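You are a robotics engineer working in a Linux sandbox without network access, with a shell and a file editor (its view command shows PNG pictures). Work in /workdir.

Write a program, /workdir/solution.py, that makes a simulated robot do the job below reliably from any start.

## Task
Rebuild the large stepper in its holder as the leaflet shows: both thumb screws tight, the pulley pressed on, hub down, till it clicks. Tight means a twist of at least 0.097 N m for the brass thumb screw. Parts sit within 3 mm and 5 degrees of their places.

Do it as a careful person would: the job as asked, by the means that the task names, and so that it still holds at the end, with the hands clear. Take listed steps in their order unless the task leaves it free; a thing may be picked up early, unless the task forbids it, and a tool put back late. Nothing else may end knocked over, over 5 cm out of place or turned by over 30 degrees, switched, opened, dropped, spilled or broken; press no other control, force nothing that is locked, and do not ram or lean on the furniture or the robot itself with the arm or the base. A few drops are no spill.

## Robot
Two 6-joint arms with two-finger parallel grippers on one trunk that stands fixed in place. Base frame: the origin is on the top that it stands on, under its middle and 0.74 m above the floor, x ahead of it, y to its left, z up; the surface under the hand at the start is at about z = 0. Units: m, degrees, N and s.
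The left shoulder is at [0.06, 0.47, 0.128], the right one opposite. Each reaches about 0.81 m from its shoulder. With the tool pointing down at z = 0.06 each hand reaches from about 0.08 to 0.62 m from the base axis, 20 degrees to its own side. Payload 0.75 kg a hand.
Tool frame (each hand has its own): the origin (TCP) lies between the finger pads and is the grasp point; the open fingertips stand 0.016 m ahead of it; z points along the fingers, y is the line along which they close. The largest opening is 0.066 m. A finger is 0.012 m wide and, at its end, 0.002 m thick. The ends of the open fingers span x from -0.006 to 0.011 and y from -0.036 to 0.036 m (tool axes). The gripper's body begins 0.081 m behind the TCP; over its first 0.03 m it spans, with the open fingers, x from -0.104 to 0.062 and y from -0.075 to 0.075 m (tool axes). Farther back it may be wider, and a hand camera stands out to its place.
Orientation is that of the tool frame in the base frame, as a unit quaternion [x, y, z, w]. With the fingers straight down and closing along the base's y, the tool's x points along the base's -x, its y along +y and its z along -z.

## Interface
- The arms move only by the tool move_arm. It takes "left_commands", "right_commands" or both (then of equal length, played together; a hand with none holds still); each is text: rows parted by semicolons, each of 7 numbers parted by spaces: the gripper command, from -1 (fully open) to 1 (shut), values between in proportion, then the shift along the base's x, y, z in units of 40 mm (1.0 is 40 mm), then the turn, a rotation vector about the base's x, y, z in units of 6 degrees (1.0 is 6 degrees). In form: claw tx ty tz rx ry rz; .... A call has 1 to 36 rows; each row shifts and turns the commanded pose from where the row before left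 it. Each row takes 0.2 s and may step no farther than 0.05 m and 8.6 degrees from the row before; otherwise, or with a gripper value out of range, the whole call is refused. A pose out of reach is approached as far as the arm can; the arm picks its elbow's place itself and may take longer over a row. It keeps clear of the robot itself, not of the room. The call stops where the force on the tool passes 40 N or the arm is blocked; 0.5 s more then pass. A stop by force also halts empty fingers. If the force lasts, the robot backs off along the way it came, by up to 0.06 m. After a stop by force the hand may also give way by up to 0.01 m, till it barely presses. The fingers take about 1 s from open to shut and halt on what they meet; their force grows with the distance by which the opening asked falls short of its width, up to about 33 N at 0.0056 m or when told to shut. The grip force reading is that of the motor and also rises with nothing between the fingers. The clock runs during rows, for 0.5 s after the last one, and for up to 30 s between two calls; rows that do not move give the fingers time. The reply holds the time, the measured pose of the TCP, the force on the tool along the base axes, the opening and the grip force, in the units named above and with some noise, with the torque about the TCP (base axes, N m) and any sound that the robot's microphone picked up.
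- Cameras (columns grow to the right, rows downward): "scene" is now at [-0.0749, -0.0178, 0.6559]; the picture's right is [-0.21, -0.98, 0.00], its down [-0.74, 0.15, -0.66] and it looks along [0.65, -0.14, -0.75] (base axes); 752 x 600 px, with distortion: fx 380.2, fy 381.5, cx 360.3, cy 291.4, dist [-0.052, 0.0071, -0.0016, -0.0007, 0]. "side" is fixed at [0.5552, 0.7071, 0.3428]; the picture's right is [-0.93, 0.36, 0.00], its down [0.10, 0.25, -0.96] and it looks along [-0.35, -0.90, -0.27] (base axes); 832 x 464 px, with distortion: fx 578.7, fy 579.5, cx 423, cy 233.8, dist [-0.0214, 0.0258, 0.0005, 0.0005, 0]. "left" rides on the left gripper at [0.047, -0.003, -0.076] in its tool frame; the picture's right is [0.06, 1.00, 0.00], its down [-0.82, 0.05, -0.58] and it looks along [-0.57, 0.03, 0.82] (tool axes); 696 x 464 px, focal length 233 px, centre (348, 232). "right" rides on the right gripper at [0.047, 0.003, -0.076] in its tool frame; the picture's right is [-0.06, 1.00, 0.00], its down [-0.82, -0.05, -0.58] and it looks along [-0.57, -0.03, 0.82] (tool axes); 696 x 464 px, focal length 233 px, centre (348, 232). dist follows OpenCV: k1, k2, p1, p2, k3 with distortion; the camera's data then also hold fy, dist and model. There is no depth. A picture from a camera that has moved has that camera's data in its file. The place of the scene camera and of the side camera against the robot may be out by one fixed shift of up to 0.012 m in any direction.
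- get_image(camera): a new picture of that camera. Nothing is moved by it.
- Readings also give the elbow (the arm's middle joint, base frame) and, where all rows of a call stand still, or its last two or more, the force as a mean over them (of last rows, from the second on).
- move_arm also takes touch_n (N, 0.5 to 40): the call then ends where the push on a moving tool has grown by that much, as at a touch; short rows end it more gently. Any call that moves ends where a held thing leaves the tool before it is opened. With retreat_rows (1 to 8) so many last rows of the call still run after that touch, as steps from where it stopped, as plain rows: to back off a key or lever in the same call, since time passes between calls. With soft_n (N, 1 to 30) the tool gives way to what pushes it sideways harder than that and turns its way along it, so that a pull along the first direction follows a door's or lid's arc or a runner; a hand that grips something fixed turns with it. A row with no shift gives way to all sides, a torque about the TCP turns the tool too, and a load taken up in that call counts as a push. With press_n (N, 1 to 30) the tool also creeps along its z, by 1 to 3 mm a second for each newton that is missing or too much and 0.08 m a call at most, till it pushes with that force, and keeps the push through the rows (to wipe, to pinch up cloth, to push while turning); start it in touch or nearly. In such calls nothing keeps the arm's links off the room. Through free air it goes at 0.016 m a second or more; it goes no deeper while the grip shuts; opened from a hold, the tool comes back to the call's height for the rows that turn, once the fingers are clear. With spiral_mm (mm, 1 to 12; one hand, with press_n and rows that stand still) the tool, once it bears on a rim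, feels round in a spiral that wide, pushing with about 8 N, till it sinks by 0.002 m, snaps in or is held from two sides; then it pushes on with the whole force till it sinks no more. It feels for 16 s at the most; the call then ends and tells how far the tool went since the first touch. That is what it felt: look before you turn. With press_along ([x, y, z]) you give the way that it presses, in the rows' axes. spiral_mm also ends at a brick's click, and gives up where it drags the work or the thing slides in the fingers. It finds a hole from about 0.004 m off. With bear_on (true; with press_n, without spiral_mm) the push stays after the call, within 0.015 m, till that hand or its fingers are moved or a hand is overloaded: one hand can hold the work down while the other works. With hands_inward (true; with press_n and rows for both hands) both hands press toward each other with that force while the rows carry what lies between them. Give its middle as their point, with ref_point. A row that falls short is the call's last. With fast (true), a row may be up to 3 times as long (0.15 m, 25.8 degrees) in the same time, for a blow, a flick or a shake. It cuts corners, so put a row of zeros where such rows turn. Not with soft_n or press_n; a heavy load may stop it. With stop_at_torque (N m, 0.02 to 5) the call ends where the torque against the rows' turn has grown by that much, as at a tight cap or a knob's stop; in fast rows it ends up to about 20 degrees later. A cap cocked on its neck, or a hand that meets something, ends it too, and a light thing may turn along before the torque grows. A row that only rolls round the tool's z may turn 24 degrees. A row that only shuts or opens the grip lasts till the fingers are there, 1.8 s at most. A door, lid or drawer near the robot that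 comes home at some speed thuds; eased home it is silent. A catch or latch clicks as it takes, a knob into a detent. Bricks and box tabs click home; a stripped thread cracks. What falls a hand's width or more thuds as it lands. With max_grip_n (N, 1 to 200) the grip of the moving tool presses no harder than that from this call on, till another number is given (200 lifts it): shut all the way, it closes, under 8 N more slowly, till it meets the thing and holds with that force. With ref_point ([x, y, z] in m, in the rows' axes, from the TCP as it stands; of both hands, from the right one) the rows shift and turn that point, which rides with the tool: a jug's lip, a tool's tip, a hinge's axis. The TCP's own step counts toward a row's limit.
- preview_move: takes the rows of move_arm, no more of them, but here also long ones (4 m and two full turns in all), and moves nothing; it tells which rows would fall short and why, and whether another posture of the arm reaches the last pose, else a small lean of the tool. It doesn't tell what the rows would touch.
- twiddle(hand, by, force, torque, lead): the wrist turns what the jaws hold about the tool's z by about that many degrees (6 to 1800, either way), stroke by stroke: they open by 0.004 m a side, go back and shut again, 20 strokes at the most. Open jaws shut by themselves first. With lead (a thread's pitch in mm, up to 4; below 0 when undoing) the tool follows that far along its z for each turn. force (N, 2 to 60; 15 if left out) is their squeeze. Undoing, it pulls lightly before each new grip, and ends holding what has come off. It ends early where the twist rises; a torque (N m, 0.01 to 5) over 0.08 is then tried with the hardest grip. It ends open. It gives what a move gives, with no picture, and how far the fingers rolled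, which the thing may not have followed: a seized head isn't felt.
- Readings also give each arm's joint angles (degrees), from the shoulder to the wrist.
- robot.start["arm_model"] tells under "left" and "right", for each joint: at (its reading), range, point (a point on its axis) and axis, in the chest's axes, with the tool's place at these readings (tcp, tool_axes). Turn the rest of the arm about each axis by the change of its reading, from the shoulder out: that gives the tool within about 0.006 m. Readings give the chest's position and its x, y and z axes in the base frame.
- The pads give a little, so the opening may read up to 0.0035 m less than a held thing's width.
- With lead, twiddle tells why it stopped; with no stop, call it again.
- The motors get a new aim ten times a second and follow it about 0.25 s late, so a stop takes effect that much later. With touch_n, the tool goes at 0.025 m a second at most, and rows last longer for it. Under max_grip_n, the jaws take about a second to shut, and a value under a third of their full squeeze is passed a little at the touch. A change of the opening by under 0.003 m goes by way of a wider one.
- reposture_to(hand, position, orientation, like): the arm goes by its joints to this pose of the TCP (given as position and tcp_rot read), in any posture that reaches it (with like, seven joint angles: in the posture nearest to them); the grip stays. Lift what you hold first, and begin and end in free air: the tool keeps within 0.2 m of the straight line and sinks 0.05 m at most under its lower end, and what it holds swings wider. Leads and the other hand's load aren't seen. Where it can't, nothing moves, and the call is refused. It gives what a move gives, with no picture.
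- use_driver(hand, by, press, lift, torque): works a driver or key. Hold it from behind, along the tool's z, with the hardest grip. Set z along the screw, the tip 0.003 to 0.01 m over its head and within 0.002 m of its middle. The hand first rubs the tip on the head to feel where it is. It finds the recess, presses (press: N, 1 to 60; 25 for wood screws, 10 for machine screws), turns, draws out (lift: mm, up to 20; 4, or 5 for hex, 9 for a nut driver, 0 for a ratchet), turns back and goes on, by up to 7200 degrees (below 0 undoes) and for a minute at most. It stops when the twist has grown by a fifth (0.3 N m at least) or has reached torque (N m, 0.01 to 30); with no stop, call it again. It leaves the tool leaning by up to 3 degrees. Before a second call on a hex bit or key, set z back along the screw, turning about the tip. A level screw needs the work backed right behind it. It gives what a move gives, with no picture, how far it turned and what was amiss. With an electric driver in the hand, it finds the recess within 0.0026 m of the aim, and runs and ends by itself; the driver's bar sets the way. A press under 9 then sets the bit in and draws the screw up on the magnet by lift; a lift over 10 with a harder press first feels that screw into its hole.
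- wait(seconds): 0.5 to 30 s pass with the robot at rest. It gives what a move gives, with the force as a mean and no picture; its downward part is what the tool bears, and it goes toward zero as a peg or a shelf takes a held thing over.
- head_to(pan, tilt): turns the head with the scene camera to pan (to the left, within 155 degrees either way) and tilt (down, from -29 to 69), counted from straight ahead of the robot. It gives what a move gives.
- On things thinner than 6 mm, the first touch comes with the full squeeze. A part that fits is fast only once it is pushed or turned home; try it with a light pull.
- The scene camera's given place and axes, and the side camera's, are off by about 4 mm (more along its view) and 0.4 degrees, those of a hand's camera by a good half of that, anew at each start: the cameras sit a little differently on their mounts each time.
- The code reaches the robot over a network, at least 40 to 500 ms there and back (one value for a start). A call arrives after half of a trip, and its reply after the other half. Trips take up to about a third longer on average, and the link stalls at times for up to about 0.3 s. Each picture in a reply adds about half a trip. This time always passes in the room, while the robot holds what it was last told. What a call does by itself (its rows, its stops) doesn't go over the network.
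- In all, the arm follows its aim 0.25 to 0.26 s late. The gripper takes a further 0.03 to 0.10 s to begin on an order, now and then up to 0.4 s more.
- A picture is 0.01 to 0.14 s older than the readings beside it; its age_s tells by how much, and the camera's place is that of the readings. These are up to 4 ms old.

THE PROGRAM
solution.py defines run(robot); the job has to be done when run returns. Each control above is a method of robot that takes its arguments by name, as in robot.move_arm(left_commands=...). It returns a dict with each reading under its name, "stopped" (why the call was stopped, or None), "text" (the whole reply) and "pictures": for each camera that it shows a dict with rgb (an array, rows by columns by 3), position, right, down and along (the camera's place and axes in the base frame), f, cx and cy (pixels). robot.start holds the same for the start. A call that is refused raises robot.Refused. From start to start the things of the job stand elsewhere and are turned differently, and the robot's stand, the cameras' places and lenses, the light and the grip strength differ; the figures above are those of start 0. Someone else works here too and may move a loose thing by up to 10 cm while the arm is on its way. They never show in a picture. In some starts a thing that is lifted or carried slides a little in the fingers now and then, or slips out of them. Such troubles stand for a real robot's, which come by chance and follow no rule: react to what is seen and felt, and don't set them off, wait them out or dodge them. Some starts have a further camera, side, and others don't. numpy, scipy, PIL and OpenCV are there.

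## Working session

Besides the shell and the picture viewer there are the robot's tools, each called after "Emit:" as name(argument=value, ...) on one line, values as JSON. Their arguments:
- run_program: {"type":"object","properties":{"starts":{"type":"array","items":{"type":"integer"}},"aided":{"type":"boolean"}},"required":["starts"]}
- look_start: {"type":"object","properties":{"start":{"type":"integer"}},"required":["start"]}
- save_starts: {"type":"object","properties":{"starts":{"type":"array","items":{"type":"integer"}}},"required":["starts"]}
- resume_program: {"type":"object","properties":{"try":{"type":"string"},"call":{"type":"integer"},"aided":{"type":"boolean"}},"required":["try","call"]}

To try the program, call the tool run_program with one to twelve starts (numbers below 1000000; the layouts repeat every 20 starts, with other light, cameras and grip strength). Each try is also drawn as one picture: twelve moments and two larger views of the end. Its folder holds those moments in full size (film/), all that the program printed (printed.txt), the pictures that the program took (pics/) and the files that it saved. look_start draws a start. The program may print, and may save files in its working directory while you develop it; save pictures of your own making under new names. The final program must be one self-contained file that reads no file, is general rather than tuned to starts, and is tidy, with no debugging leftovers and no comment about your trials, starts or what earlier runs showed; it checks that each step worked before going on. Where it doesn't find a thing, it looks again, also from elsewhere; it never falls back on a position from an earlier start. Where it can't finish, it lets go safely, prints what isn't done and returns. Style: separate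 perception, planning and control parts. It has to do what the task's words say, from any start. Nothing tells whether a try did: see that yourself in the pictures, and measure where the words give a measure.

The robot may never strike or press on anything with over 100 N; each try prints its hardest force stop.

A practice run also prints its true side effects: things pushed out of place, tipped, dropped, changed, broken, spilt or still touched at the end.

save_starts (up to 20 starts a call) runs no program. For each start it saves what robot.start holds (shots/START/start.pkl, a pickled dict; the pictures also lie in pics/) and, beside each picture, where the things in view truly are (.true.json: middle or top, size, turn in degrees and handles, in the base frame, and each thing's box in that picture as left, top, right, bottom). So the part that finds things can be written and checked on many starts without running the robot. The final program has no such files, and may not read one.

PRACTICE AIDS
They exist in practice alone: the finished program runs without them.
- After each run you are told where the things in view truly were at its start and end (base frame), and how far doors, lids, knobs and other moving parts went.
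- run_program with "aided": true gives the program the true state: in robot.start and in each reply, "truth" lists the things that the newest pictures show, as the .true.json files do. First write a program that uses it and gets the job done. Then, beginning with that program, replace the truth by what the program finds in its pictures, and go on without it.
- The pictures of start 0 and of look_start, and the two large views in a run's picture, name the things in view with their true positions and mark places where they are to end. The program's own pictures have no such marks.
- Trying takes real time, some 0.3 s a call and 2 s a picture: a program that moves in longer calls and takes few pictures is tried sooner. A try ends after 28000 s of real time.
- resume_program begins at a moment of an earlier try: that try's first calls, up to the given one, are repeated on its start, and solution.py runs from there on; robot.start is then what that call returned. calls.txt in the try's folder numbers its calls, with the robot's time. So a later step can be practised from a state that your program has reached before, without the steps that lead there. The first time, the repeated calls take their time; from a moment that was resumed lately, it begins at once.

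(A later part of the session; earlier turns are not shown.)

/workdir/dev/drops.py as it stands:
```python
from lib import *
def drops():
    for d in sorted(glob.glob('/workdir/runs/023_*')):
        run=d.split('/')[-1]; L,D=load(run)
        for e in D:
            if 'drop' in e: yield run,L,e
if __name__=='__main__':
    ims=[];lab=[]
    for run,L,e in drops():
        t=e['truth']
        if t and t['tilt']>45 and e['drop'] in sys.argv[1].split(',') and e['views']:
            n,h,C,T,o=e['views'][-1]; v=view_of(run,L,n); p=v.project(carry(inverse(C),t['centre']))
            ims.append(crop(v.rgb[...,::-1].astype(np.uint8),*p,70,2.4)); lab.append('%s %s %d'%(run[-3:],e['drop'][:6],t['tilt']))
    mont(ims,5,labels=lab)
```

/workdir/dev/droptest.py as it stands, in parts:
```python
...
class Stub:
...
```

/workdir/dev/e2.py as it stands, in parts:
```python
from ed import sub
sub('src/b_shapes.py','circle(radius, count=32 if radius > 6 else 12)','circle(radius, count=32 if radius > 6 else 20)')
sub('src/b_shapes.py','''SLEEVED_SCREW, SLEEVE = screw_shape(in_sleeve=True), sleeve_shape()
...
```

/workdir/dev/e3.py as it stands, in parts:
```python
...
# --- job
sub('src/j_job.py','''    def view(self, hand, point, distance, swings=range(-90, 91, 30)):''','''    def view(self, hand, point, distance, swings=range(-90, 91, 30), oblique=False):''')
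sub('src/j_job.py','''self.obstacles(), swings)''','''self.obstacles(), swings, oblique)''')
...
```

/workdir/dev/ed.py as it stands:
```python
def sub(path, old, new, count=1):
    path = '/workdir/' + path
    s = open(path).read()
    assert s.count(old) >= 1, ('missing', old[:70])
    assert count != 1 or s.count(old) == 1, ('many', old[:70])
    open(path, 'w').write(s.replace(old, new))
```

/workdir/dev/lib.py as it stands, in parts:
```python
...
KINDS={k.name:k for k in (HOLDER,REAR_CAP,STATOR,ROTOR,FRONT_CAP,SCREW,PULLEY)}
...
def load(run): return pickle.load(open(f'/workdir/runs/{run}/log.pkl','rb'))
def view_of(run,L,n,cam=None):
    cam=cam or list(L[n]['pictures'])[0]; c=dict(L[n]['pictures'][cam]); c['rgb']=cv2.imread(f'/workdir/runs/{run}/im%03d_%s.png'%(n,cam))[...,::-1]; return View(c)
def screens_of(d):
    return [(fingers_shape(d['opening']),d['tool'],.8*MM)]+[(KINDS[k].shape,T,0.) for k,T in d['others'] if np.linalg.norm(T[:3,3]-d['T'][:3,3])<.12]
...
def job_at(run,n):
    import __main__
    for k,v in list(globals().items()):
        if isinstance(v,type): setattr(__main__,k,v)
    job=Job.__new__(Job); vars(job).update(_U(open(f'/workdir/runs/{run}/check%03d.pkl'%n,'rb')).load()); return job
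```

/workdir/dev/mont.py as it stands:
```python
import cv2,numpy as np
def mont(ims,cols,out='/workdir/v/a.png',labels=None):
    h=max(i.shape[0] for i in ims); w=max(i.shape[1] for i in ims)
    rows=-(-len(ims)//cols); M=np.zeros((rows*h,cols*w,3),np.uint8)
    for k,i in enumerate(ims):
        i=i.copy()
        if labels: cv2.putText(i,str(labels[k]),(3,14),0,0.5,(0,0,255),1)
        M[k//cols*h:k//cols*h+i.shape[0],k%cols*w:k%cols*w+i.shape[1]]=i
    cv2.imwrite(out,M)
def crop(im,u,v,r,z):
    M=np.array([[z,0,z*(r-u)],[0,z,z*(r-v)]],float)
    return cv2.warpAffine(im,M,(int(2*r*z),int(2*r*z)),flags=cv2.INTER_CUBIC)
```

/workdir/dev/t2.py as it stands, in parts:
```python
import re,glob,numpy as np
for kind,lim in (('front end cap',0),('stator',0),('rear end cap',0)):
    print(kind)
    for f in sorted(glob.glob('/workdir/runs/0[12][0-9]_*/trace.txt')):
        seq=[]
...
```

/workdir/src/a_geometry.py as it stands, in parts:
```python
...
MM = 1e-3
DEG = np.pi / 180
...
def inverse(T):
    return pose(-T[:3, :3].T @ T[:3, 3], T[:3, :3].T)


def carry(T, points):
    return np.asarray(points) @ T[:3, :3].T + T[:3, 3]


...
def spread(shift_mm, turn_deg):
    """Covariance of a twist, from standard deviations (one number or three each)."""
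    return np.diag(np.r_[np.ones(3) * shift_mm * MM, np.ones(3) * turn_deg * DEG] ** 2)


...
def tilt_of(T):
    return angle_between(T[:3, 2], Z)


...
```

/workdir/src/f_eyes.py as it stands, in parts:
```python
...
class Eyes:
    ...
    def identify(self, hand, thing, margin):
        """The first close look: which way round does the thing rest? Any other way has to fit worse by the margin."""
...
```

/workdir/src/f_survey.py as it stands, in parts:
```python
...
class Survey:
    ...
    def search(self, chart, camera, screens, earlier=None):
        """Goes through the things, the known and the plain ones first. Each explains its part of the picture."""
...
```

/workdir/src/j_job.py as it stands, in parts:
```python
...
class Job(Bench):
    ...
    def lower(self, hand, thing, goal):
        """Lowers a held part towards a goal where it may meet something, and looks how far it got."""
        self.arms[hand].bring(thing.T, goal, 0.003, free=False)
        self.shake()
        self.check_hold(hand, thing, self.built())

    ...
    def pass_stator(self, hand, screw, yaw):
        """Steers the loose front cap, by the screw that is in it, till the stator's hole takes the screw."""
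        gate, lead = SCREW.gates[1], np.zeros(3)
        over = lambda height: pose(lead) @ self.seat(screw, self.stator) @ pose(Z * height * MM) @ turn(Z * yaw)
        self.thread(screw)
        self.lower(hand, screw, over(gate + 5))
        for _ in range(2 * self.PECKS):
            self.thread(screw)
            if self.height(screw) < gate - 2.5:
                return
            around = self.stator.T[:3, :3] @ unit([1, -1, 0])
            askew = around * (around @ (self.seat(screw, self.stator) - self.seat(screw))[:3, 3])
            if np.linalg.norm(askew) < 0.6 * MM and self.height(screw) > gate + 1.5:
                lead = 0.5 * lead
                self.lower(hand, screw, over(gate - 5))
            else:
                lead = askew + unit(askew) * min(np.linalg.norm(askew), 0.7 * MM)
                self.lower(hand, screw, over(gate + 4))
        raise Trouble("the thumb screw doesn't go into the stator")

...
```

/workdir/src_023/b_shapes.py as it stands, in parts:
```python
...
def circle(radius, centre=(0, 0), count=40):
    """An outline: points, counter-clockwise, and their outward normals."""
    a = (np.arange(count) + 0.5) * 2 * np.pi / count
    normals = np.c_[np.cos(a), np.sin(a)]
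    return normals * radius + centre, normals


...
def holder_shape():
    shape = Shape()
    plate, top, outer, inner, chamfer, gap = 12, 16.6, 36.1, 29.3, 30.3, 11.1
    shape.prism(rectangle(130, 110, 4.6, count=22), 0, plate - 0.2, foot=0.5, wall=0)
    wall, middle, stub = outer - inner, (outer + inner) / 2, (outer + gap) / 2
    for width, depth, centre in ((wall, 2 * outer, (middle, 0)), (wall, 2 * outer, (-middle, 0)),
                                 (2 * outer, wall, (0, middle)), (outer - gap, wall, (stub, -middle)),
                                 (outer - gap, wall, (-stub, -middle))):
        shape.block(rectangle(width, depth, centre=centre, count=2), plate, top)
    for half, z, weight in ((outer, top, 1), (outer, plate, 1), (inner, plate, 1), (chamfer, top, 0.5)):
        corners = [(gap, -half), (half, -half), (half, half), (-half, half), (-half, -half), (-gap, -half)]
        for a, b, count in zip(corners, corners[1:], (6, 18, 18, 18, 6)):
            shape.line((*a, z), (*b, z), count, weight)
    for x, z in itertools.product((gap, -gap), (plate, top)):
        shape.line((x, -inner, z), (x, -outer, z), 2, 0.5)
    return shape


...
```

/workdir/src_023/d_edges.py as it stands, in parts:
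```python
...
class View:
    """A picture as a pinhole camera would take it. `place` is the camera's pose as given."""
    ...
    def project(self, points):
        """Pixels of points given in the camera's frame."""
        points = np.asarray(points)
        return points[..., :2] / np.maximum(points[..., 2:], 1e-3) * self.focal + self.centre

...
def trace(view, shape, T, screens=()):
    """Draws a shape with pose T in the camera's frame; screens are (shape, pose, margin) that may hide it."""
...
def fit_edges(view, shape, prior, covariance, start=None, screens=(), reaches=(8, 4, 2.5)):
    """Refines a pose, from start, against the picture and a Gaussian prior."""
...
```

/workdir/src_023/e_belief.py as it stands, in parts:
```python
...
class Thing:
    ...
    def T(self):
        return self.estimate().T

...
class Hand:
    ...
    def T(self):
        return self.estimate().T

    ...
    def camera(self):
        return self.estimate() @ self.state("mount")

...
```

```bash
cd /workdir/dev && cat > t1.py <<'E'
from lib import *
import re,os
res={}
for f in sorted(glob.glob('/workdir/runs/0[12][49]_*/trace.txt')):
    run=f.split('/')[3]
    if not os.path.exists(f.replace('trace.txt','log.pkl')): continue
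    ns=[(int(re.match(r'\[\s*(\d+)',l)[1]),l) for l in open(f) if 'SETTLE front' in l]
    if not ns: continue
    L,D=load(run); n=ns[0][0]; ds={d['kind']:d for d in D if d['n']==n}
    if 'holder' not in ds: continue
    out=[]
    cam=list(L[n]['pictures'])[0]; c=dict(L[n]['pictures'][cam]); im=cv2.imread(f'/workdir/runs/{run}/im%03d_%s.png'%(n,cam))
    if im is None: continue
    for g in 1.0,2.2:
        rgb=im[...,::-1]/255.; m=np.median(rgb); c['rgb']=255*m*(rgb/m)**g/g; v=View(c); T={}
        for k in 'holder','front end cap':
            d=ds[k]; T[k]=fit_edges(v,KINDS[k].shape,d['T'],spread(3,0.3),screens=screens_of(d),reaches=(3,2.5,2.5)).T
        out.append((inverse(T['holder'])@T['front end cap'])[2,3]/MM-65.5)
    print(run,cam,'f %.1f'%c['f'],ns[0][1].split('[')[-1].split()[2],np.round(out,1),'faint %.1f'%v.faint); res[run]=out
print(np.mean(list(res.values()),0),np.std(list(res.values()),0))
E
python t1.py
```

```text
019_start403 right f 233.4 0.1 [-0.1 -0.1] faint 2.0
019_start405 right f 233.4 0.6 [1.2 1.3] faint 1.8
019_start407 left f 233.4 0.8 [0.8 0.6] faint 1.7
019_start409 right f 233.4 -0. [0.1 0.1] faint 1.8
019_start410 left f 233.4 0.1 [0.5 0.6] faint 2.3
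019_start411 right f 233.4 0.8 [1.2 1.2] faint 1.8
019_start413 right f 233.4 0.6 [0.9 0.8] faint 1.7
019_start415 left f 233.4 1. [1.3 1.3] faint 1.9
019_start416 left f 233.4 0.2 [-0.2 -0.4] faint 1.9
019_start418 left f 233.4 0.6 [0.9 0.9] faint 1.9
024_start501 right f 233.4 -0.1 [0.7 0.9] faint 2.0
024_start502 left f 233.4 -0. [0.2 0.1] faint 1.7
024_start504 left f 233.4 0.1 [0.1 0.1] faint 1.8
024_start505 right f 233.4 0.6 [1.  1.1] faint 1.8
024_start506 right f 233.4 0.4 [1.  0.8] faint 2.0
024_start508 left f 233.4 1.1 [1.5 1.4] faint 1.7
024_start510 left f 233.4 1.4 [1.5 1.4] faint 1.9
024_start512 right f 233.4 0. [-0.1 -0.2] faint 2.1
024_start513 right f 233.4 0.5 [0.7 0.5] faint 1.8
024_start516 left f 233.4 0.1 [0.2 0.3] faint 1.8
[0.68 0.63] [0.54 0.55]
```

```bash
cd /workdir/dev && cat > t1.py <<'E'
from lib import *
import re,os
for f in sorted(glob.glob('/workdir/runs/0[12][49]_*/trace.txt')):
    run=f.split('/')[3]
    if not os.path.exists(f.replace('trace.txt','log.pkl')): continue
    ns=[(int(re.match(r'\[\s*(\d+)',l)[1]),l) for l in open(f) if 'SETTLE' in l]
    if not any('front' in l for n,l in ns): continue
    L,D=load(run); res={}
    by={}
    for d in D:
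        if 'kind' in d: by.setdefault(d['n'],{})[d['kind']]=d
    for k in ('stator','front end cap'):
        n0=[n for n,l in ns if k in l][0]; n1=[n for n,l in ns if 'front' in l][0] if k=='stator' else 1e9
        cand=[n for n,ds in by.items() if n0<=n<n1-30*(k=='stator') and 'holder' in ds and k in ds and ds['holder']['sup']>.7 and ds[k]['sup']>.7]
        for n in cand[:14]:
            ds=by[n]; v=view_of(run,L,n); F={}
            for kk in 'holder',k:
                d=ds[kk]; F[kk]=fit_edges(v,KINDS[kk].shape,d['T'],spread(3,0.3),screens=screens_of(d),reaches=(3,2.5,2.5))
            if min(x.visible for x in F.values())>60: res.setdefault(k[:2]+' '+ds[k]['cam'][0],[]).append((inverse(F['holder'].T)@F[k].T)[2,3]/MM-KINDS[k].seat)
    print(run,'  '.join('%s %.1f±%.1f(%d)'%(k,np.mean(x),np.std(x),len(x)) for k,x in sorted(res.items(),key=lambda e:e[0][::-1])))
E
python t1.py
```

```text
019_start403 st l 1.0±0.6(10)  fr r 0.5±0.0(1)  st r 0.5±0.3(3)
019_start405 fr r 0.5±0.3(12)  st r 0.7±0.2(8)
019_start407 fr l 0.8±0.0(1)  st l 0.2±0.4(7)  fr r 0.7±0.6(3)
019_start409 fr l 0.8±0.1(2)  st l 1.1±0.0(1)  fr r 0.4±0.1(7)  st r 0.5±0.4(9)
019_start410 fr l 0.5±0.0(1)  st l 0.7±0.0(1)  fr r 1.4±0.5(5)  st r 0.7±0.6(13)
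019_start411 st l -0.5±0.0(1)  fr r 0.8±0.5(14)  st r 0.4±0.3(10)
019_start413 st l 0.5±0.2(10)  fr r 1.4±0.3(9)  st r 0.4±0.3(3)
019_start415 fr l 1.3±0.0(1)  st l 0.4±0.0(1)  st r 0.4±0.3(13)
019_start416 fr l -0.2±0.0(1)  st l 0.5±0.0(1)  fr r -0.2±0.3(4)  st r 0.0±0.1(4)
019_start418 fr l 0.9±0.0(1)  st l 0.8±0.2(9)  fr r 0.7±0.4(11)
024_start501 st l 1.0±0.3(12)  fr r 0.5±0.2(2)  st r 0.3±0.0(2)
024_start502 fr l 0.2±0.0(1)  st l 0.4±0.1(10)  fr r 0.5±0.2(8)  st r 0.2±0.2(4)
024_start504 st l 1.2±0.3(11)  fr r 0.2±0.3(3)  st r 0.5±0.2(3)
024_start505 fr r 0.7±0.3(2)  st r 0.7±0.3(9)
024_start506 st l 0.3±0.0(1)  fr r 0.4±0.5(2)  st r 0.6±0.5(10)
024_start508 fr l 1.5±0.0(1)  st l -0.5±0.0(1)  fr r -0.4±0.0(1)  st r -0.3±0.3(7)
024_start510 fr l 1.5±0.0(1)  st l 0.6±0.1(2)  fr r 0.5±0.0(1)  st r 0.7±0.4(12)
024_start512 st l 0.6±0.4(11)  fr r 0.6±0.2(2)  st r -0.2±0.0(1)
024_start513 st l 0.5±0.2(12)  fr r 1.3±0.3(8)  st r 0.3±0.0(2)
024_start516 fr l 0.2±0.0(1)  st l 0.9±0.3(10)  st r 0.0±0.0(1)
```

```bash
cd /workdir && grep -n "LOWER thumb\|TROUBLE\|SETTLE\|PICK" runs/024_start516/trace.txt | cut -c1-150 | sed -n '/front end/,$p' | head -70; echo; grep -n "TROUBLE\|SETTLE\|PICK\|TRUE\|IDENT\|PUT" runs/024_start508/trace.txt | cut -c1-150 | sed -n '/front end/,$p' | head -24
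```

```text
577:[274  616] PICK front end cap left at [191.  76.  -0.] tilt 0 slant 10/10 cost 0.49 [-74.  17. 109.   8.  46. -36.]
581:[276  622] TROUBLE the front end cap isn't where it should be
607:[283  641] PICK front end cap left at [242.   5.   0.] tilt 0 slant 10/10 cost 0.48 [-70.  31.  86.   6.  55. -30.]
681:[310  683] SETTLE front end cap [-0.1  0.1  0.1 -0.1 -0.1  0.4]
691:[313  692] PICK thumb screw right at [ 362. -182.    8.] tilt 0 slant 30/30 cost 0.90 [ 51.   2. 119. -27.  36.  48.]
734:[330  718] LOWER thumb screw to [ 0.2 -0.2 56. ] got [-1.5 -0.5 58.  -0.6  0.7  0. ]
743:[332  721] LOWER thumb screw to [ 0.5 -0.5 51. ] got [-1.3 -0.4 53.2 -0.4  0.8  0. ]
752:[334  724] LOWER thumb screw to [ 1.2 -1.1 41. ] got [-2.2 -0.3 45.4 -0.1  1.1  0. ]
761:[336  726] LOWER thumb screw to [ 1.5 -1.6 50. ] got [ 0.3 -1.4 49.7 -0.5  0.3 -0. ]
770:[338  729] LOWER thumb screw to [ 0.7 -0.8 41. ] got [-0.2 -1.  44.2 -0.2  0.4  0. ]
779:[340  732] LOWER thumb screw to [-0.3  0.3 50. ] got [-5.1  2.2 51.8  1.6  3.2 -0. ]
788:[342  734] LOWER thumb screw to [ 0.5 -0.3 41. ] got [-4.8  1.8 44.2  1.3  3.   0. ]
797:[344  737] LOWER thumb screw to [ 0.5 -0.4 50. ] got [-0.8 -0.9 49.6  0.   0.1  0. ]
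806:[346  739] LOWER thumb screw to [ 0.6 -0.4 41. ] got [-0.9 -0.3 43.6  0.2  0.5  0. ]
815:[348  742] LOWER thumb screw to [ 0.4 -0.1 50. ] got [-0.7 -0.5 50.  -0.   0.3 -0. ]
824:[350  745] LOWER thumb screw to [ 0.8 -0.6 41. ] got [-3.1  1.  43.6  0.5  2.3 -0. ]
833:[352  748] LOWER thumb screw to [ 1.1 -1.  50. ] got [-0.7 -0.9 53.  -0.2  0.6  0. ]
842:[354  751] LOWER thumb screw to [ 0.8 -0.6 41. ] got [-0.5  0.1 44.2 -0.   0.5 -0. ]
851:[356  753] LOWER thumb screw to [ 0.9 -0.5 50. ] got [-3.   1.3 49.7  1.   2.   0. ]
860:[358  756] LOWER thumb screw to [ 0.5 -0.4 41. ] got [-1.3 -0.2 43.7  0.1  0.4 -0. ]
868:[360  759] LOWER thumb screw to [ 0.4 -0.2 50. ] got [-4.7  1.4 50.4  1.2  2.7 -0. ]
877:[362  762] LOWER thumb screw to [ 0.7 -0.4 41. ] got [-1.  -0.7 44.3 -0.   0.3  0. ]
886:[364  764] LOWER thumb screw to [ 0.7 -0.4 50. ] got [ 0.4 -0.2 49.9  0.1 -0.2  0. ]
887:[364  764] TROUBLE the thumb screw doesn't go into the stator
929:[376  790] LOWER thumb screw to [ 0. -0. 56.] got [-1.2  0.5 60.1  0.2  0.2 -0. ]
938:[378  792] LOWER thumb screw to [-0.   0.1 53. ] got [-1.7  0.7 57.4  0.2  0.3  0. ]
947:[380  795] LOWER thumb screw to [ 0.5 -0.2 51. ] got [-0.   0.4 48.3  0.  -0.3 -0. ]
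956:[382  798] LOWER thumb screw to [ 0.5 -0.  41.1] got [-0.1  0.3 39.3 -0.  -0.2 -0. ]
965:[384  801] LOWER thumb screw to [-0.2 -0.  20. ] got [-1.  -0.6 20.  -0.  -0.3 -0. ]
973:[386  804] LOWER thumb screw to [-0.1  0.   1. ] got [-1.  -0.7  4.   0.2 -0.1  0. ]
974:[386  804] SETTLE thumb screw [-0.7 -0.5  4.2  0.1  0.1 -0. ]
986:[390  810] SETTLE thumb screw [-0.1 -0.3  4.1  0.3 -0.1 -0. ]
994:[392  815] PICK thumb screw right at [ 422. -182.    8.] tilt 0 slant 38/38 cost 1.21 [ 26.  12. 109.  45.  45. -86.]
1047:[411  844] LOWER thumb screw to [ 0.1 -0.  56. ] got [-1.8  0.1 60.  -0.2  0.7 -0. ]
1056:[413  847] LOWER thumb screw to [-0.2  0.  53. ] got [-2.   0.1 54.7 -0.2  0.8  0. ]
1065:[415  849] LOWER thumb screw to [ 0.2 -0.1 51. ] got [-4.5  1.6 49.4  0.4  2.4  0. ]
1074:[417  852] LOWER thumb screw to [ 0.9 -0.8 41. ] got [-4.3  1.2 44.9  1.1  2.3  0. ]
1083:[419  854] LOWER thumb screw to [ 1.  -1.2 50. ] got [-2.9  1.1 49.   0.5  1.7 -0. ]
1092:[421  857] LOWER thumb screw to [ 0.5 -0.4 41. ] got [-1.   0.4 41.5  0.1  0.6 -0. ]
1102:[423  861] LOWER thumb screw to [ 0.1  0.1 20. ] got [-0.4 -0.1 19.5 -0.2  0.2 -0. ]
1112:[425  864] LOWER thumb screw to [ 0.4 -0.   1. ] got [-1.3  0.5  4.5 -0.2  0.5 -0. ]
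1113:[425  864] SETTLE thumb screw [-1.1  0.3  4.6 -0.1  0.6  0. ]
1126:[429  870] SETTLE thumb screw [-0.1  0.1  4.6 -0.1  0.   0. ]
1429:[661 1241] PICK pulley left at [501.  64.  -2.] tilt 0 slant 20/20 cost 1.77 [-39.  47.  59. -15.  60.  45.]
1495:[682 1275] SETTLE pulley [ 0.6  1.3 -0.1  1.1 -0.5  0. ]

247:[100  201] IDENT front end cap True True [ 466. -292.    8.] tilt 2 yaw 55 
248:[100  201]    TRUE [([473.0, -285.0, 10.0], 0)]
249:[100  201] PICK front end cap right at [ 466. -292.   -3.] tilt 0 slant 38/38 cost 1.47 [  11.   43.   72.   31.   90. -140.]
253:[102  211] TROUBLE the front end cap isn't where it should be
277:[109  234] IDENT front end cap True True [ 501. -233.    8.] tilt 2 yaw 47 
278:[109  234]    TRUE [([507.0, -226.0, 10.0], 0)]
279:[109  234] PICK front end cap right at [ 501. -233.   -2.] tilt 0 slant 38/38 cost 1.53 [  15.   50.   58.   36.   90. -127.]
292:[119  259] TROUBLE X dropped the front end cap
317:[128  281] IDENT front end cap True True [ 441. -133.   18.] tilt 180 yaw 124 
318:[128  281]    TRUE [([447.0, -127.0, 19.0], 180)]
320:[128  281] PICK front end cap right at [ 441. -133.   28.] tilt 180 slant 0/180 cost 16.70 [ 41.  36.  73.   4.  66. -17.]
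347:[146  315] TROUBLE the front end cap has slid in the fingers
371:[153  334] IDENT front end cap True True [ 442. -132.   18.] tilt 179 yaw 129 
372:[153  334]    TRUE [([447.0, -126.0, 19.0], 180)]
374:[153  334] PICK front end cap right at [ 441. -132.   28.] tilt 179 slant 1/180 cost 16.70 [ 41.  37.  73.   4.  66. -17.]
402:[171  372] PUT front end cap [349. -99.  18.] tilt 179.7
403:[171  372]    TRUE [([355.0, -94.0, 19.0], 180)]
409:[173  377] IDENT front end cap True True [349. -99.  18.] tilt 180 yaw -43 
410:[173  377]    TRUE [([355.0, -94.0, 19.0], 180)]
412:[173  377] PICK front end cap left at [349. -99.  29.] tilt 180 slant 45/135 cost 10.63 [-71.  44.  72.  50.  38. -76.]
442:[192  424] PUT front end cap [313. 259.  38.] tilt 90.4
443:[192  424]    TRUE [([315.0, 261.0, 37.0], 90)]
449:[194  430] IDENT front end cap True True [314. 259.  38.] tilt 90 yaw -121 
450:[194  430]    TRUE [([315.0, 261.0, 37.0], 90)]
```

```bash
cd /workdir && cat > dev/t2.py <<'E'
import re,glob,numpy as np
first=[]
for f in sorted(glob.glob('/workdir/runs/0[12][0-9]_*/trace.txt')):
    if f.split('/')[3]<'016': continue
    seq=[]; n=0
    for l in open(f):
        if 'PICK thumb' in l: slant=re.search(r'slant (\S+)',l)[1]
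        m=re.search(r'LOWER thumb screw to \[(.*?)\] got \[(.*?)\]',l)
        if m:
            n+=1
            to=[float(x) for x in m[1].split()]; got=[float(x) for x in m[2].split()]
            if 40<to[2]<42: seq.append('%.1f'%got[2])
        if 'SETTLE thumb' in l and n:
            if len(seq)>1 or n>8: print('  ',f.split('/')[3],slant,'lowers',n,' '.join(seq))
            elif seq: first.append(float(seq[0]))
            seq=[]; n=0
print(sorted(first))
E
python dev/t2.py
```

```text
   016_start303 30/30 lowers 9 43.2 44.1 42.2
   016_start307 38/38 lowers 14 44.3 44.4 44.5 45.3 43.5
   016_start311 20/20 lowers 8 44.8 40.4
   017_start308 30/30 lowers 7 43.5 38.7
   017_start313 20/20 lowers 7 43.5 38.9
   017_start314 20/20 lowers 7 44.3 41.7
   019_start403 30/30 lowers 11 43.7 43.3 42.5
   019_start403 30/30 lowers 9 43.6 43.7 40.8
   019_start405 20/20 lowers 7 43.6 40.8
   019_start407 38/38 lowers 9 44.7 42.2
   019_start409 38/38 lowers 12 44.0 44.3 44.4 43.1
   019_start413 30/30 lowers 8 44.1 48.0 43.3
   019_start415 20/20 lowers 9 44.2 44.9 42.2
   019_start416 30/30 lowers 10 46.1 46.5 39.8
   019_start416 38/38 lowers 9 43.8 44.3 41.1
   024_start501 30/30 lowers 7 43.8 41.9
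   024_start502 30/30 lowers 7 44.2 41.0
   024_start504 30/30 lowers 7 43.5 42.8
   024_start508 30/30 lowers 13 45.3 44.8 43.3
   024_start516 30/30 lowers 24 45.4 44.2 44.2 43.6 43.6 44.2 43.7 44.3 39.3
   024_start516 38/38 lowers 8 44.9 41.5
[39.1, 39.5, 39.6, 39.7, 39.9, 40.1, 40.1, 40.2, 40.4, 40.4, 40.6, 40.7, 40.7, 40.8, 40.9, 41.1, 41.2, 41.3, 41.3, 41.3, 41.3, 41.4, 41.5, 41.5, 41.6, 41.7, 41.8, 41.8, 41.9, 41.9, 42.0, 42.0, 42.2, 42.3, 42.4, 42.4, 42.7, 42.7, 42.7, 42.7, 42.7, 42.8, 42.9, 43.0, 43.2, 43.2, 43.5]
```

```bash
cd /workdir/dev && python - <<'E'
from ed import sub
sub('src/b_shapes.py','plate, top, outer, inner, chamfer, gap = 12, 16.6, 36.1','plate, top, outer, inner, chamfer, gap = 11.6, 16.2, 36.1')
sub('src/j_job.py','self.lower(hand, screw, over(gate - 5))','self.lower(hand, screw, over(gate - 8))')
E
cat droptest.py; cat x_inj.py; grep -n "TROUBLE\|SURVEY pulley\|PICK pulley\|TRUE\|IDENT pulley\|PUT" ../runs/024_start501/trace.txt | cut -c1-150 | sed -n '/pulley/,$p' | tail -42
```

```text
import os; os.environ['OMP_NUM_THREADS']='1'; os.environ['OPENBLAS_NUM_THREADS']='1'
from drops import *
from stest import NAMES
from multiprocessing import Pool
cv2.setNumThreads(1)
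class Stub:
    def __init__(s,run,L): s.run,s.L,s.n=run,L,None
    def head_to(s,**k): pass
    def get_image(s,camera):
        c=dict(s.L[s.n]['pictures'][camera]); c['rgb']=cv2.imread(f'/workdir/runs/{s.run}/im%03d_%s.png'%(s.n,camera))[...,::-1]; return {'pictures':{camera:c}}
def setup(run,L,e):
    job=job_at(run,e['check']); st=Stub(run,L); job.robot=job.eyes.robot=job.survey.robot=st
    for t in job.things: t.strayed=not t.found
    thing=next(t for t in job.things if t.kind.name==e['drop'])
    tr=L[e['check']].get('truth') or []
    for t in job.things:      # earlier drops of the experiment count as found again
        x=[x for x in tr if NAMES.get(x['name']) is t.kind]
        if t is not thing and not t.found and x and t.kind is not SCREW:
            x=x[0]; q=0 if x['tilt']<45 or x['tilt']>135 else np.pi/2
            t.set_loose(standing(*x['centre'],x['yaw']*DEG)@turn(Y*q)@pose(-Z*t.kind.height/2*MM),spread(3,3)); t.identified=True
    n=next(n for n,x in enumerate(L) if n and 'scene' in x['pictures']); v=view_of(run,L,n); job.survey.first_charts={0:Chart(v,v.place)}
    return job,st,thing
def one(a):
    run,k=a; L,D=load(run); e=[x for x in D if 'drop' in x][k]; t=e['truth']
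    if not t or t['centre'][2]<0: return None
    job,st,thing=setup(run,L,e); t0=time.process_time()
    st.n=e['check']; job.survey.from_head(0); t1=time.process_time()
    mid=lambda: carry(thing.T,Z*thing.kind.height/2*MM)
    if thing.kind is SCREW and job.screws[1].found and (not thing.found or np.linalg.norm(carry(job.screws[1].T,Z*.04)-t['centre'])<np.linalg.norm(mid()-t['centre'])): thing=job.screws[1]
    s='%s.%d %-6s true %s t%3d | '%(run[-3:],k,e['drop'][:6],np.round(np.array(t['centre'])*1e3).astype(int),t['tilt'])
    if not thing.found: return 0,s+'NOT FOUND'
    d=(mid()-t['centre'])/MM; s+='seen d%s t%3.0f g%d '%(np.round(d).astype(int),tilt_of(thing.T)/DEG,len(thing.guises))
    if min(np.linalg.norm((carry(thing.T@g,Z*thing.kind.height/2*MM)-t['centre'])[:2]) for g in [np.eye(4)]+[g for _,g in thing.guises])>.035: return 0,s+'WRONG PLACE'
    if not e['views']: return 1,s
    n,h,*_=e['views'][-1]; hand=next(x for x in job.hands if x.name==h); hand.opening=.066; st.n=n
    r=job.eyes.identify(hand,thing,0.02); d=(mid()-t['centre'])/MM; tilt=tilt_of(thing.T)/DEG
    want=min(t['tilt'],180-t['tilt']) if thing.kind is STATOR else t['tilt']; tilt=min(tilt,180-tilt) if thing.kind is STATOR else tilt
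    ok=r and thing.identified and abs(tilt-want)<8 and np.linalg.norm(d)<15
    return (2 if ok else 1),s+'| %s d%s t%3.0f %s cpu %.0f+%.0f %s'%(r,np.round(d).astype(int),tilt,np.sort(getattr(job.eyes,'merits',[]))[::-1][:3].tolist().__repr__()[:0]+str(np.array(getattr(job.eyes,'info',[]))),t1-t0,time.process_time()-t1,'ok' if ok else 'FALSE' if r else 'unsure')
if __name__=='__main__':
    jobs=[]; cnt=Counter()
    for run,L,e in drops(): jobs.append((run,cnt[run],e['drop'])); cnt[run]+=1
    sel=[a for a in sys.argv[1:] if a!='-v']
    jobs=[j[:2] for j in sorted(jobs,key=lambda j:j[2]) if not sel or any(x in j[2] or x=='%s.%d'%(j[0][-3:],j[1]) for x in sel)]
    res=[r for r in Pool(os.cpu_count()).map(one,jobs,1) if r]
    for c,s in res:
        if c<2 or '-v' in sys.argv: print(s)
    print(Counter(c for c,s in res))

# dev only: opens the fingers in mid-air once for some parts, to practise getting over a drop
_NAMES = {HOLDER: 'motor holder', REAR_CAP: 'rear end cap', STATOR: 'wound stator', ROTOR: 'toothed rotor', FRONT_CAP: 'front end cap', SCREW: 'brass thumb screw', PULLEY: 'blue belt pulley'}
_X = {}
def _truth(thing):
    return [(np.round(np.array(t['centre']) * 1e3).tolist(), t['tilt']) for t in REC.truth.get(_NAMES[thing.kind], [])]
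_set_in = Job.set_in
def _x_set_in(job, hand, thing, yaw):
    if not _X:
        rng = _X['rng'] = np.random.default_rng(int(job.robot.start['pictures']['scene']['rgb'].sum()) % 100000)
        _X['v'] = [[job.rear, job.front][rng.integers(2)], [job.rotor, job.screws[rng.integers(2)]][rng.integers(2)]] + [job.pulley] * (rng.random() < .6)
    if thing not in _X['v']: return _set_in(job, hand, thing, yaw)
    _X['v'].remove(thing); rng = _X['rng']; hold = inverse(thing.T) @ hand.T; arm = job.arms[hand]
    goal = job.seat(thing) @ pose(Z * (thing.kind.gates[0] + ARRIVAL) * MM) @ turn(Z * yaw) @ hold; lo = 0.25
    if (thing.kind.symmetry or thing.kind is PULLEY) and rng.random() < 0.65:
        opts = []
        for _ in range(400):
            T = pose((rng.uniform(.24, .42), rng.uniform(-.2, .2), .15)) @ tool_pose(rng.uniform(0, 6.28), rng.uniform(-1, 1) * 1.2) @ turn(Z * rng.uniform(0, 6.28))
            if np.linalg.norm((T - job.holder.T)[:2, 3]) > .11 and strain(hand, T) < 3 and job.survey.leaflet.clearance(carry(T, np.vstack(gripper_points(.066)))).min() > .02: opts.append((tilt_of(T @ inverse(hold)), T))
        if opts: goal = max(opts, key=lambda o: o[0])[1]; lo = 0.85
    def cut(rows, **o):
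        k = int(len(rows) * rng.uniform(lo, 0.9)); rows = rows[:k + 2]
        for a in range(0, len(rows), 36):
            text = "; ".join(" ".join(f"{v:.5f}" for v in (arm.claw if a + i < k else -1, *row)) for i, row in enumerate(rows[a:a + 36]))
            arm.note(job.robot.move_arm(**{hand.name + "_commands": text}))
        arm.aim = arm.aim; arm.guess_aim(); raise Trouble('X dropped the ' + thing.kind.name)
    arm.play = cut
    try: job.travel(hand, goal)
    finally: del arm.play
Job.set_in = _x_set_in
hook(Eyes, 'identify', after=lambda r, eyes, hand, thing, margin: say('   TRUE', _truth(thing)))
hook(Bench, 'put_down', after=lambda r, job, hand, thing: say('   TRUE', _truth(thing)))
1216:[600  996]    TRUE [([163.0, 55.0, 11.0], 90)]
1219:[602 1000] IDENT pulley False False [155.  54.  15.] tilt 86 yaw 12 
1220:[602 1000]    TRUE [([163.0, 55.0, 11.0], 90)]
1223:[604 1007] IDENT pulley False False [155.  54.  15.] tilt 86 yaw 12 
1224:[604 1007]    TRUE [([163.0, 55.0, 11.0], 90)]
1228:[606 1013] IDENT pulley True True [156.  56.  21.] tilt 89 yaw -168 
1229:[606 1013]    TRUE [([163.0, 55.0, 11.0], 90)]
1231:[606 1013] PICK pulley left at [166.  58.  21.] tilt 89 slant 6/95 cost 9.44 [-75.  21.  99.  -9.  56.  94.]
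1238:[610 1025] TROUBLE the pulley isn't where it should be
1245:[613 1035] SURVEY pulley [154.  54.  15.] tilt 86 yaw 12 score 0.56 guises 2
1261:[617 1045] IDENT pulley False False [154.  54.  15.] tilt 86 yaw 12 
1262:[617 1045]    TRUE [([163.0, 55.0, 11.0], 90)]
1265:[619 1050] IDENT pulley False False [154.  54.  15.] tilt 86 yaw 12 
1266:[619 1050]    TRUE [([163.0, 55.0, 11.0], 90)]
1269:[621 1057] IDENT pulley False False [154.  54.  15.] tilt 86 yaw 12 
1270:[621 1057]    TRUE [([163.0, 55.0, 11.0], 90)]
1274:[623 1062] IDENT pulley True True [158.  56.  16.] tilt 85 yaw 10 
1275:[623 1062]    TRUE [([163.0, 55.0, 11.0], 90)]
1277:[623 1062] PICK pulley left at [149.  54.  15.] tilt 85 slant 5/90 cost 9.41 [-79.  22. 100.   3.  54. -94.]
1281:[625 1072] TROUBLE the pulley isn't where it should be
1288:[628 1080] SURVEY pulley [155.  55.  15.] tilt 86 yaw 12 score 0.55 guises 2
1304:[632 1090] IDENT pulley False False [155.  55.  15.] tilt 86 yaw 12 
1305:[632 1090]    TRUE [([163.0, 55.0, 11.0], 90)]
1308:[634 1095] IDENT pulley False False [155.  55.  15.] tilt 86 yaw 12 
1309:[634 1095]    TRUE [([163.0, 55.0, 11.0], 90)]
1312:[636 1102] IDENT pulley False False [155.  55.  15.] tilt 86 yaw 12 
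1313:[636 1102]    TRUE [([163.0, 55.0, 11.0], 90)]
1317:[638 1108] IDENT pulley True True [158.  55.  12.] tilt 87 yaw 11 
1318:[638 1108]    TRUE [([163.0, 55.0, 11.0], 90)]
1320:[638 1108] PICK pulley left at [149.  54.  11.] tilt 87 slant 3/90 cost 9.41 [-78.  22. 100.   2.  54. -94.]
1324:[640 1117] TROUBLE the pulley isn't where it should be
1331:[643 1124] SURVEY pulley [155.  55.  15.] tilt 86 yaw 12 score 0.56 guises 2
1347:[647 1134] IDENT pulley False False [155.  55.  15.] tilt 86 yaw 12 
1348:[647 1134]    TRUE [([163.0, 55.0, 11.0], 90)]
1351:[649 1139] IDENT pulley False False [155.  55.  15.] tilt 86 yaw 12 
1352:[649 1139]    TRUE [([163.0, 55.0, 11.0], 90)]
1355:[651 1146] IDENT pulley False False [155.  55.  15.] tilt 86 yaw 12 
1356:[651 1146]    TRUE [([163.0, 55.0, 11.0], 90)]
1360:[653 1152] IDENT pulley True True [156.  55.  21.] tilt 91 yaw 10 
1361:[653 1152]    TRUE [([163.0, 55.0, 11.0], 90)]
1363:[653 1152] PICK pulley left at [147.  53.  21.] tilt 91 slant 4/95 cost 9.42 [-79.  21.  99.   3.  55. -94.]
1367:[655 1162] TROUBLE the pulley isn't where it should be
```

```bash
cd /workdir/dev && cat > idtest.py <<'E'
import os; os.environ['OMP_NUM_THREADS']='1'; os.environ['OPENBLAS_NUM_THREADS']='1'
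from lib import *
import re,ast
from droptest import Stub
from multiprocessing import Pool
def cases(pat):
    for f in sorted(glob.glob(f'/workdir/runs/{pat}/trace.txt')):
        run=f.split('/')[3]; lines=open(f).read().split('\n'); checks=sorted(int(c[-7:-4].lstrip('k')) if c[-8]=='k' else int(c[-8:-4]) for c in glob.glob(f'/workdir/runs/{run}/check*.pkl')); seen=set(); cur=None
        for i,l in enumerate(lines):
            if '== inspect' in l: cur=[run,l.split("'")[1],max(c for c in checks if c<=int(l[1:l.index(' ',4)].split()[0])),[],None]; 
            if 'IDENT' in l and cur:
                cur[3].append(int(l[1:].split()[0])); cur[4]=ast.literal_eval(lines[i+1].split('TRUE')[1].strip()) if 'TRUE' in lines[i+1] else None
                if len(cur[3])==1: yield cur
def one(c):
    run,kind,check,ns,truth=c; L,D=load(run); job=job_at(run,check); st=Stub(run,L); job.robot=job.eyes.robot=job.survey.robot=st
    ts=[t for t in job.things if t.kind.name==kind and t.found and not t.identified and not t.parent]
    if not ts or not truth: return
    thing=ts[0]
    if not thing.strayed: return
    t0=time.process_time(); s=''
    for n,m in zip(ns,(.02,.015,.01,0)):
        hand=next(h for h in job.hands if h.name in L[n]['pictures']); hand.opening=.066; st.n=n
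        r=job.eyes.identify(hand,thing,m); s+='T' if r else 'f'
        if r: break
    mid=carry(thing.T,Z*thing.kind.height/2*MM)/MM; c,tt=min(truth,key=lambda x:np.linalg.norm(mid-x[0])); tilt=tilt_of(thing.T)/DEG
    ok=r and abs(tilt-tt)<8 and np.linalg.norm(mid-c)<15
    v=view_of(run,L,n); T=inverse(hand.camera().T)@thing.T; t=trace(v,thing.shape,T); ce=v.project(carry(T,Z*thing.kind.height/2*MM)); R=85; z=1.45
    im=crop((255*(v.rgb[...,::-1]/255)**0.7).astype(np.uint8),*ce,R,z)
    for p in t.pixels: cv2.circle(im,tuple(((p-ce+R)*z*16).astype(int)),10,(0,255,0) if r else (0,0,255),-1,cv2.LINE_AA,4)
    return '%s.%d %-6s %s (was %d) true %s t%d got d%s t%.0f cpu %.0f %s'%(run[-3:],ns[0],kind[:6],s,len(ns),c,tt,np.round(mid-c).astype(int),tilt,time.process_time()-t0,'ok' if ok else 'FALSE' if r else 'unsure'),im
if __name__=='__main__':
    cs=[c for c in list(cases(sys.argv[1])) if any(x in c[1] or x=='%s.%d'%(c[0][-3:],c[3][0]) for x in sys.argv[2:])]
    res=[r for r in Pool(2).map(one,cs,1) if r]
    for s,_ in res: print(s)
    mont([im for _,im in res][:36],6,labels=[s[:14] for s,_ in res][:36])
E
time python idtest.py '024_*' pulley rotor screw
```

```text
501.275 thumb  T (was 1) true [299.0, -53.0, 5.0] t85 got d[-3  2 -3] t87 cpu 1 ok
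501.570 pulley fffT (was 4) true [163.0, 55.0, 11.0] t90 got d[-6  1 11] t92 cpu 3 ok
501.585 pulley fffT (was 4) true [163.0, 55.0, 11.0] t90 got d[-6  1  6] t93 cpu 3 ok
501.600 pulley fffT (was 4) true [163.0, 55.0, 11.0] t90 got d[-6  1 11] t90 cpu 3 ok
501.617 pulley fffT (was 4) true [163.0, 55.0, 11.0] t90 got d[-4  1  4] t86 cpu 3 ok
501.632 pulley fffT (was 4) true [163.0, 55.0, 11.0] t90 got d[-7  0  3] t92 cpu 3 ok
501.647 pulley fffT (was 4) true [163.0, 55.0, 11.0] t90 got d[-7  1 10] t90 cpu 3 ok
504.73 rotor  T (was 1) true [322.0, 199.0, 52.0] t0 got d[12  1 -1] t0 cpu 0 ok
504.561 pulley T (was 1) true [245.0, -78.0, 9.0] t180 got d[ 6 -1 -1] t179 cpu 0 ok
504.583 pulley T (was 1) true [303.0, 188.0, 20.0] t90 got d[10 -1 -1] t91 cpu 0 ok
504.605 pulley T (was 1) true [378.0, 188.0, 20.0] t90 got d[ 8 -1 -1] t90 cpu 0 ok
504.625 pulley T (was 1) true [377.0, 188.0, 20.0] t90 got d[ 8 -1 -2] t91 cpu 0 ok
504.645 pulley T (was 1) true [377.0, 188.0, 20.0] t90 got d[ 8  0 -2] t91 cpu 0 ok
504.667 pulley T (was 1) true [306.0, 189.0, 18.0] t0 got d[ 8 -1  0] t0 cpu 0 ok
505.213 thumb  T (was 1) true [414.0, -112.0, 34.0] t138 got d[-33  -4 -26] t85 cpu 1 FALSE
506.214 thumb  T (was 1) true [410.0, -188.0, 16.0] t102 got d[ 2  1 -7] t86 cpu 0 FALSE
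506.240 thumb  T (was 1) true [344.0, -243.0, 14.0] t85 got d[ 3  2 -1] t85 cpu 0 ok
508.311 thumb  T (was 1) true [416.0, -129.0, 18.0] t92 got d[-5 -4 -5] t86 cpu 1 ok
508.336 thumb  T (was 1) true [318.0, -131.0, 14.0] t86 got d[-6 -6 -2] t85 cpu 0 ok
510.331 thumb  T (was 1) true [349.0, -38.0, 5.0] t85 got d[ 4 -4  2] t85 cpu 1 ok
512.234 rotor  T (was 1) true [461.0, 122.0, 16.0] t90 got d[ 3 -2 -1] t87 cpu 2 ok
512.254 rotor  T (was 1) true [381.0, 259.0, 52.0] t0 got d[ 4 -1  0] t0 cpu 0 ok
512.649 pulley fffT (was 4) true [380.0, -83.0, 20.0] t90 got d[ 1 -2  7] t88 cpu 2 ok
512.666 pulley fffT (was 4) true [380.0, -83.0, 20.0] t90 got d[ 1  0 -5] t87 cpu 3 ok
512.681 pulley fffT (was 4) true [380.0, -83.0, 20.0] t90 got d[ 3 -3 -1] t97 cpu 2 ok
512.707 pulley fffT (was 4) true [346.0, -97.0, 20.0] t90 got d[ 2 -4 -8] t98 cpu 1 FALSE
512.733 pulley fffT (was 4) true [347.0, -96.0, 20.0] t90 got d[ 1 -4 -4] t90 cpu 1 ok
512.766 pulley T (was 1) true [390.0, 195.0, 18.0] t180 got d[ 1 -3 -1] t180 cpu 0 ok
512.788 pulley fT (was 2) true [381.0, 264.0, 20.0] t90 got d[ 4 -3 -2] t91 cpu 0 ok
512.812 pulley T (was 1) true [382.0, 192.0, 18.0] t0 got d[ 2 -3 -1] t0 cpu 0 ok
513.73 rotor  ffff (was 4) true [479.0, 250.0, 16.0] t90 got d[-9 -6 31] t0 cpu 4 unsure
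513.86 rotor  T (was 1) true [479.0, 250.0, 16.0] t90 got d[ 4  4 -2] t88 cpu 1 ok
513.107 rotor  T (was 1) true [345.0, 220.0, 52.0] t0 got d[6 4 0] t0 cpu 0 ok
516.219 rotor  T (was 1) true [411.0, -294.0, 16.0] t90 got d[ 5  0 -1] t87 cpu 1 ok
516.243 rotor  T (was 1) true [205.0, -26.0, 43.0] t0 got d[ 2  0 -2] t0 cpu 0 ok
real	0m27.178s
user	0m45.762s
sys	0m4.725s
```

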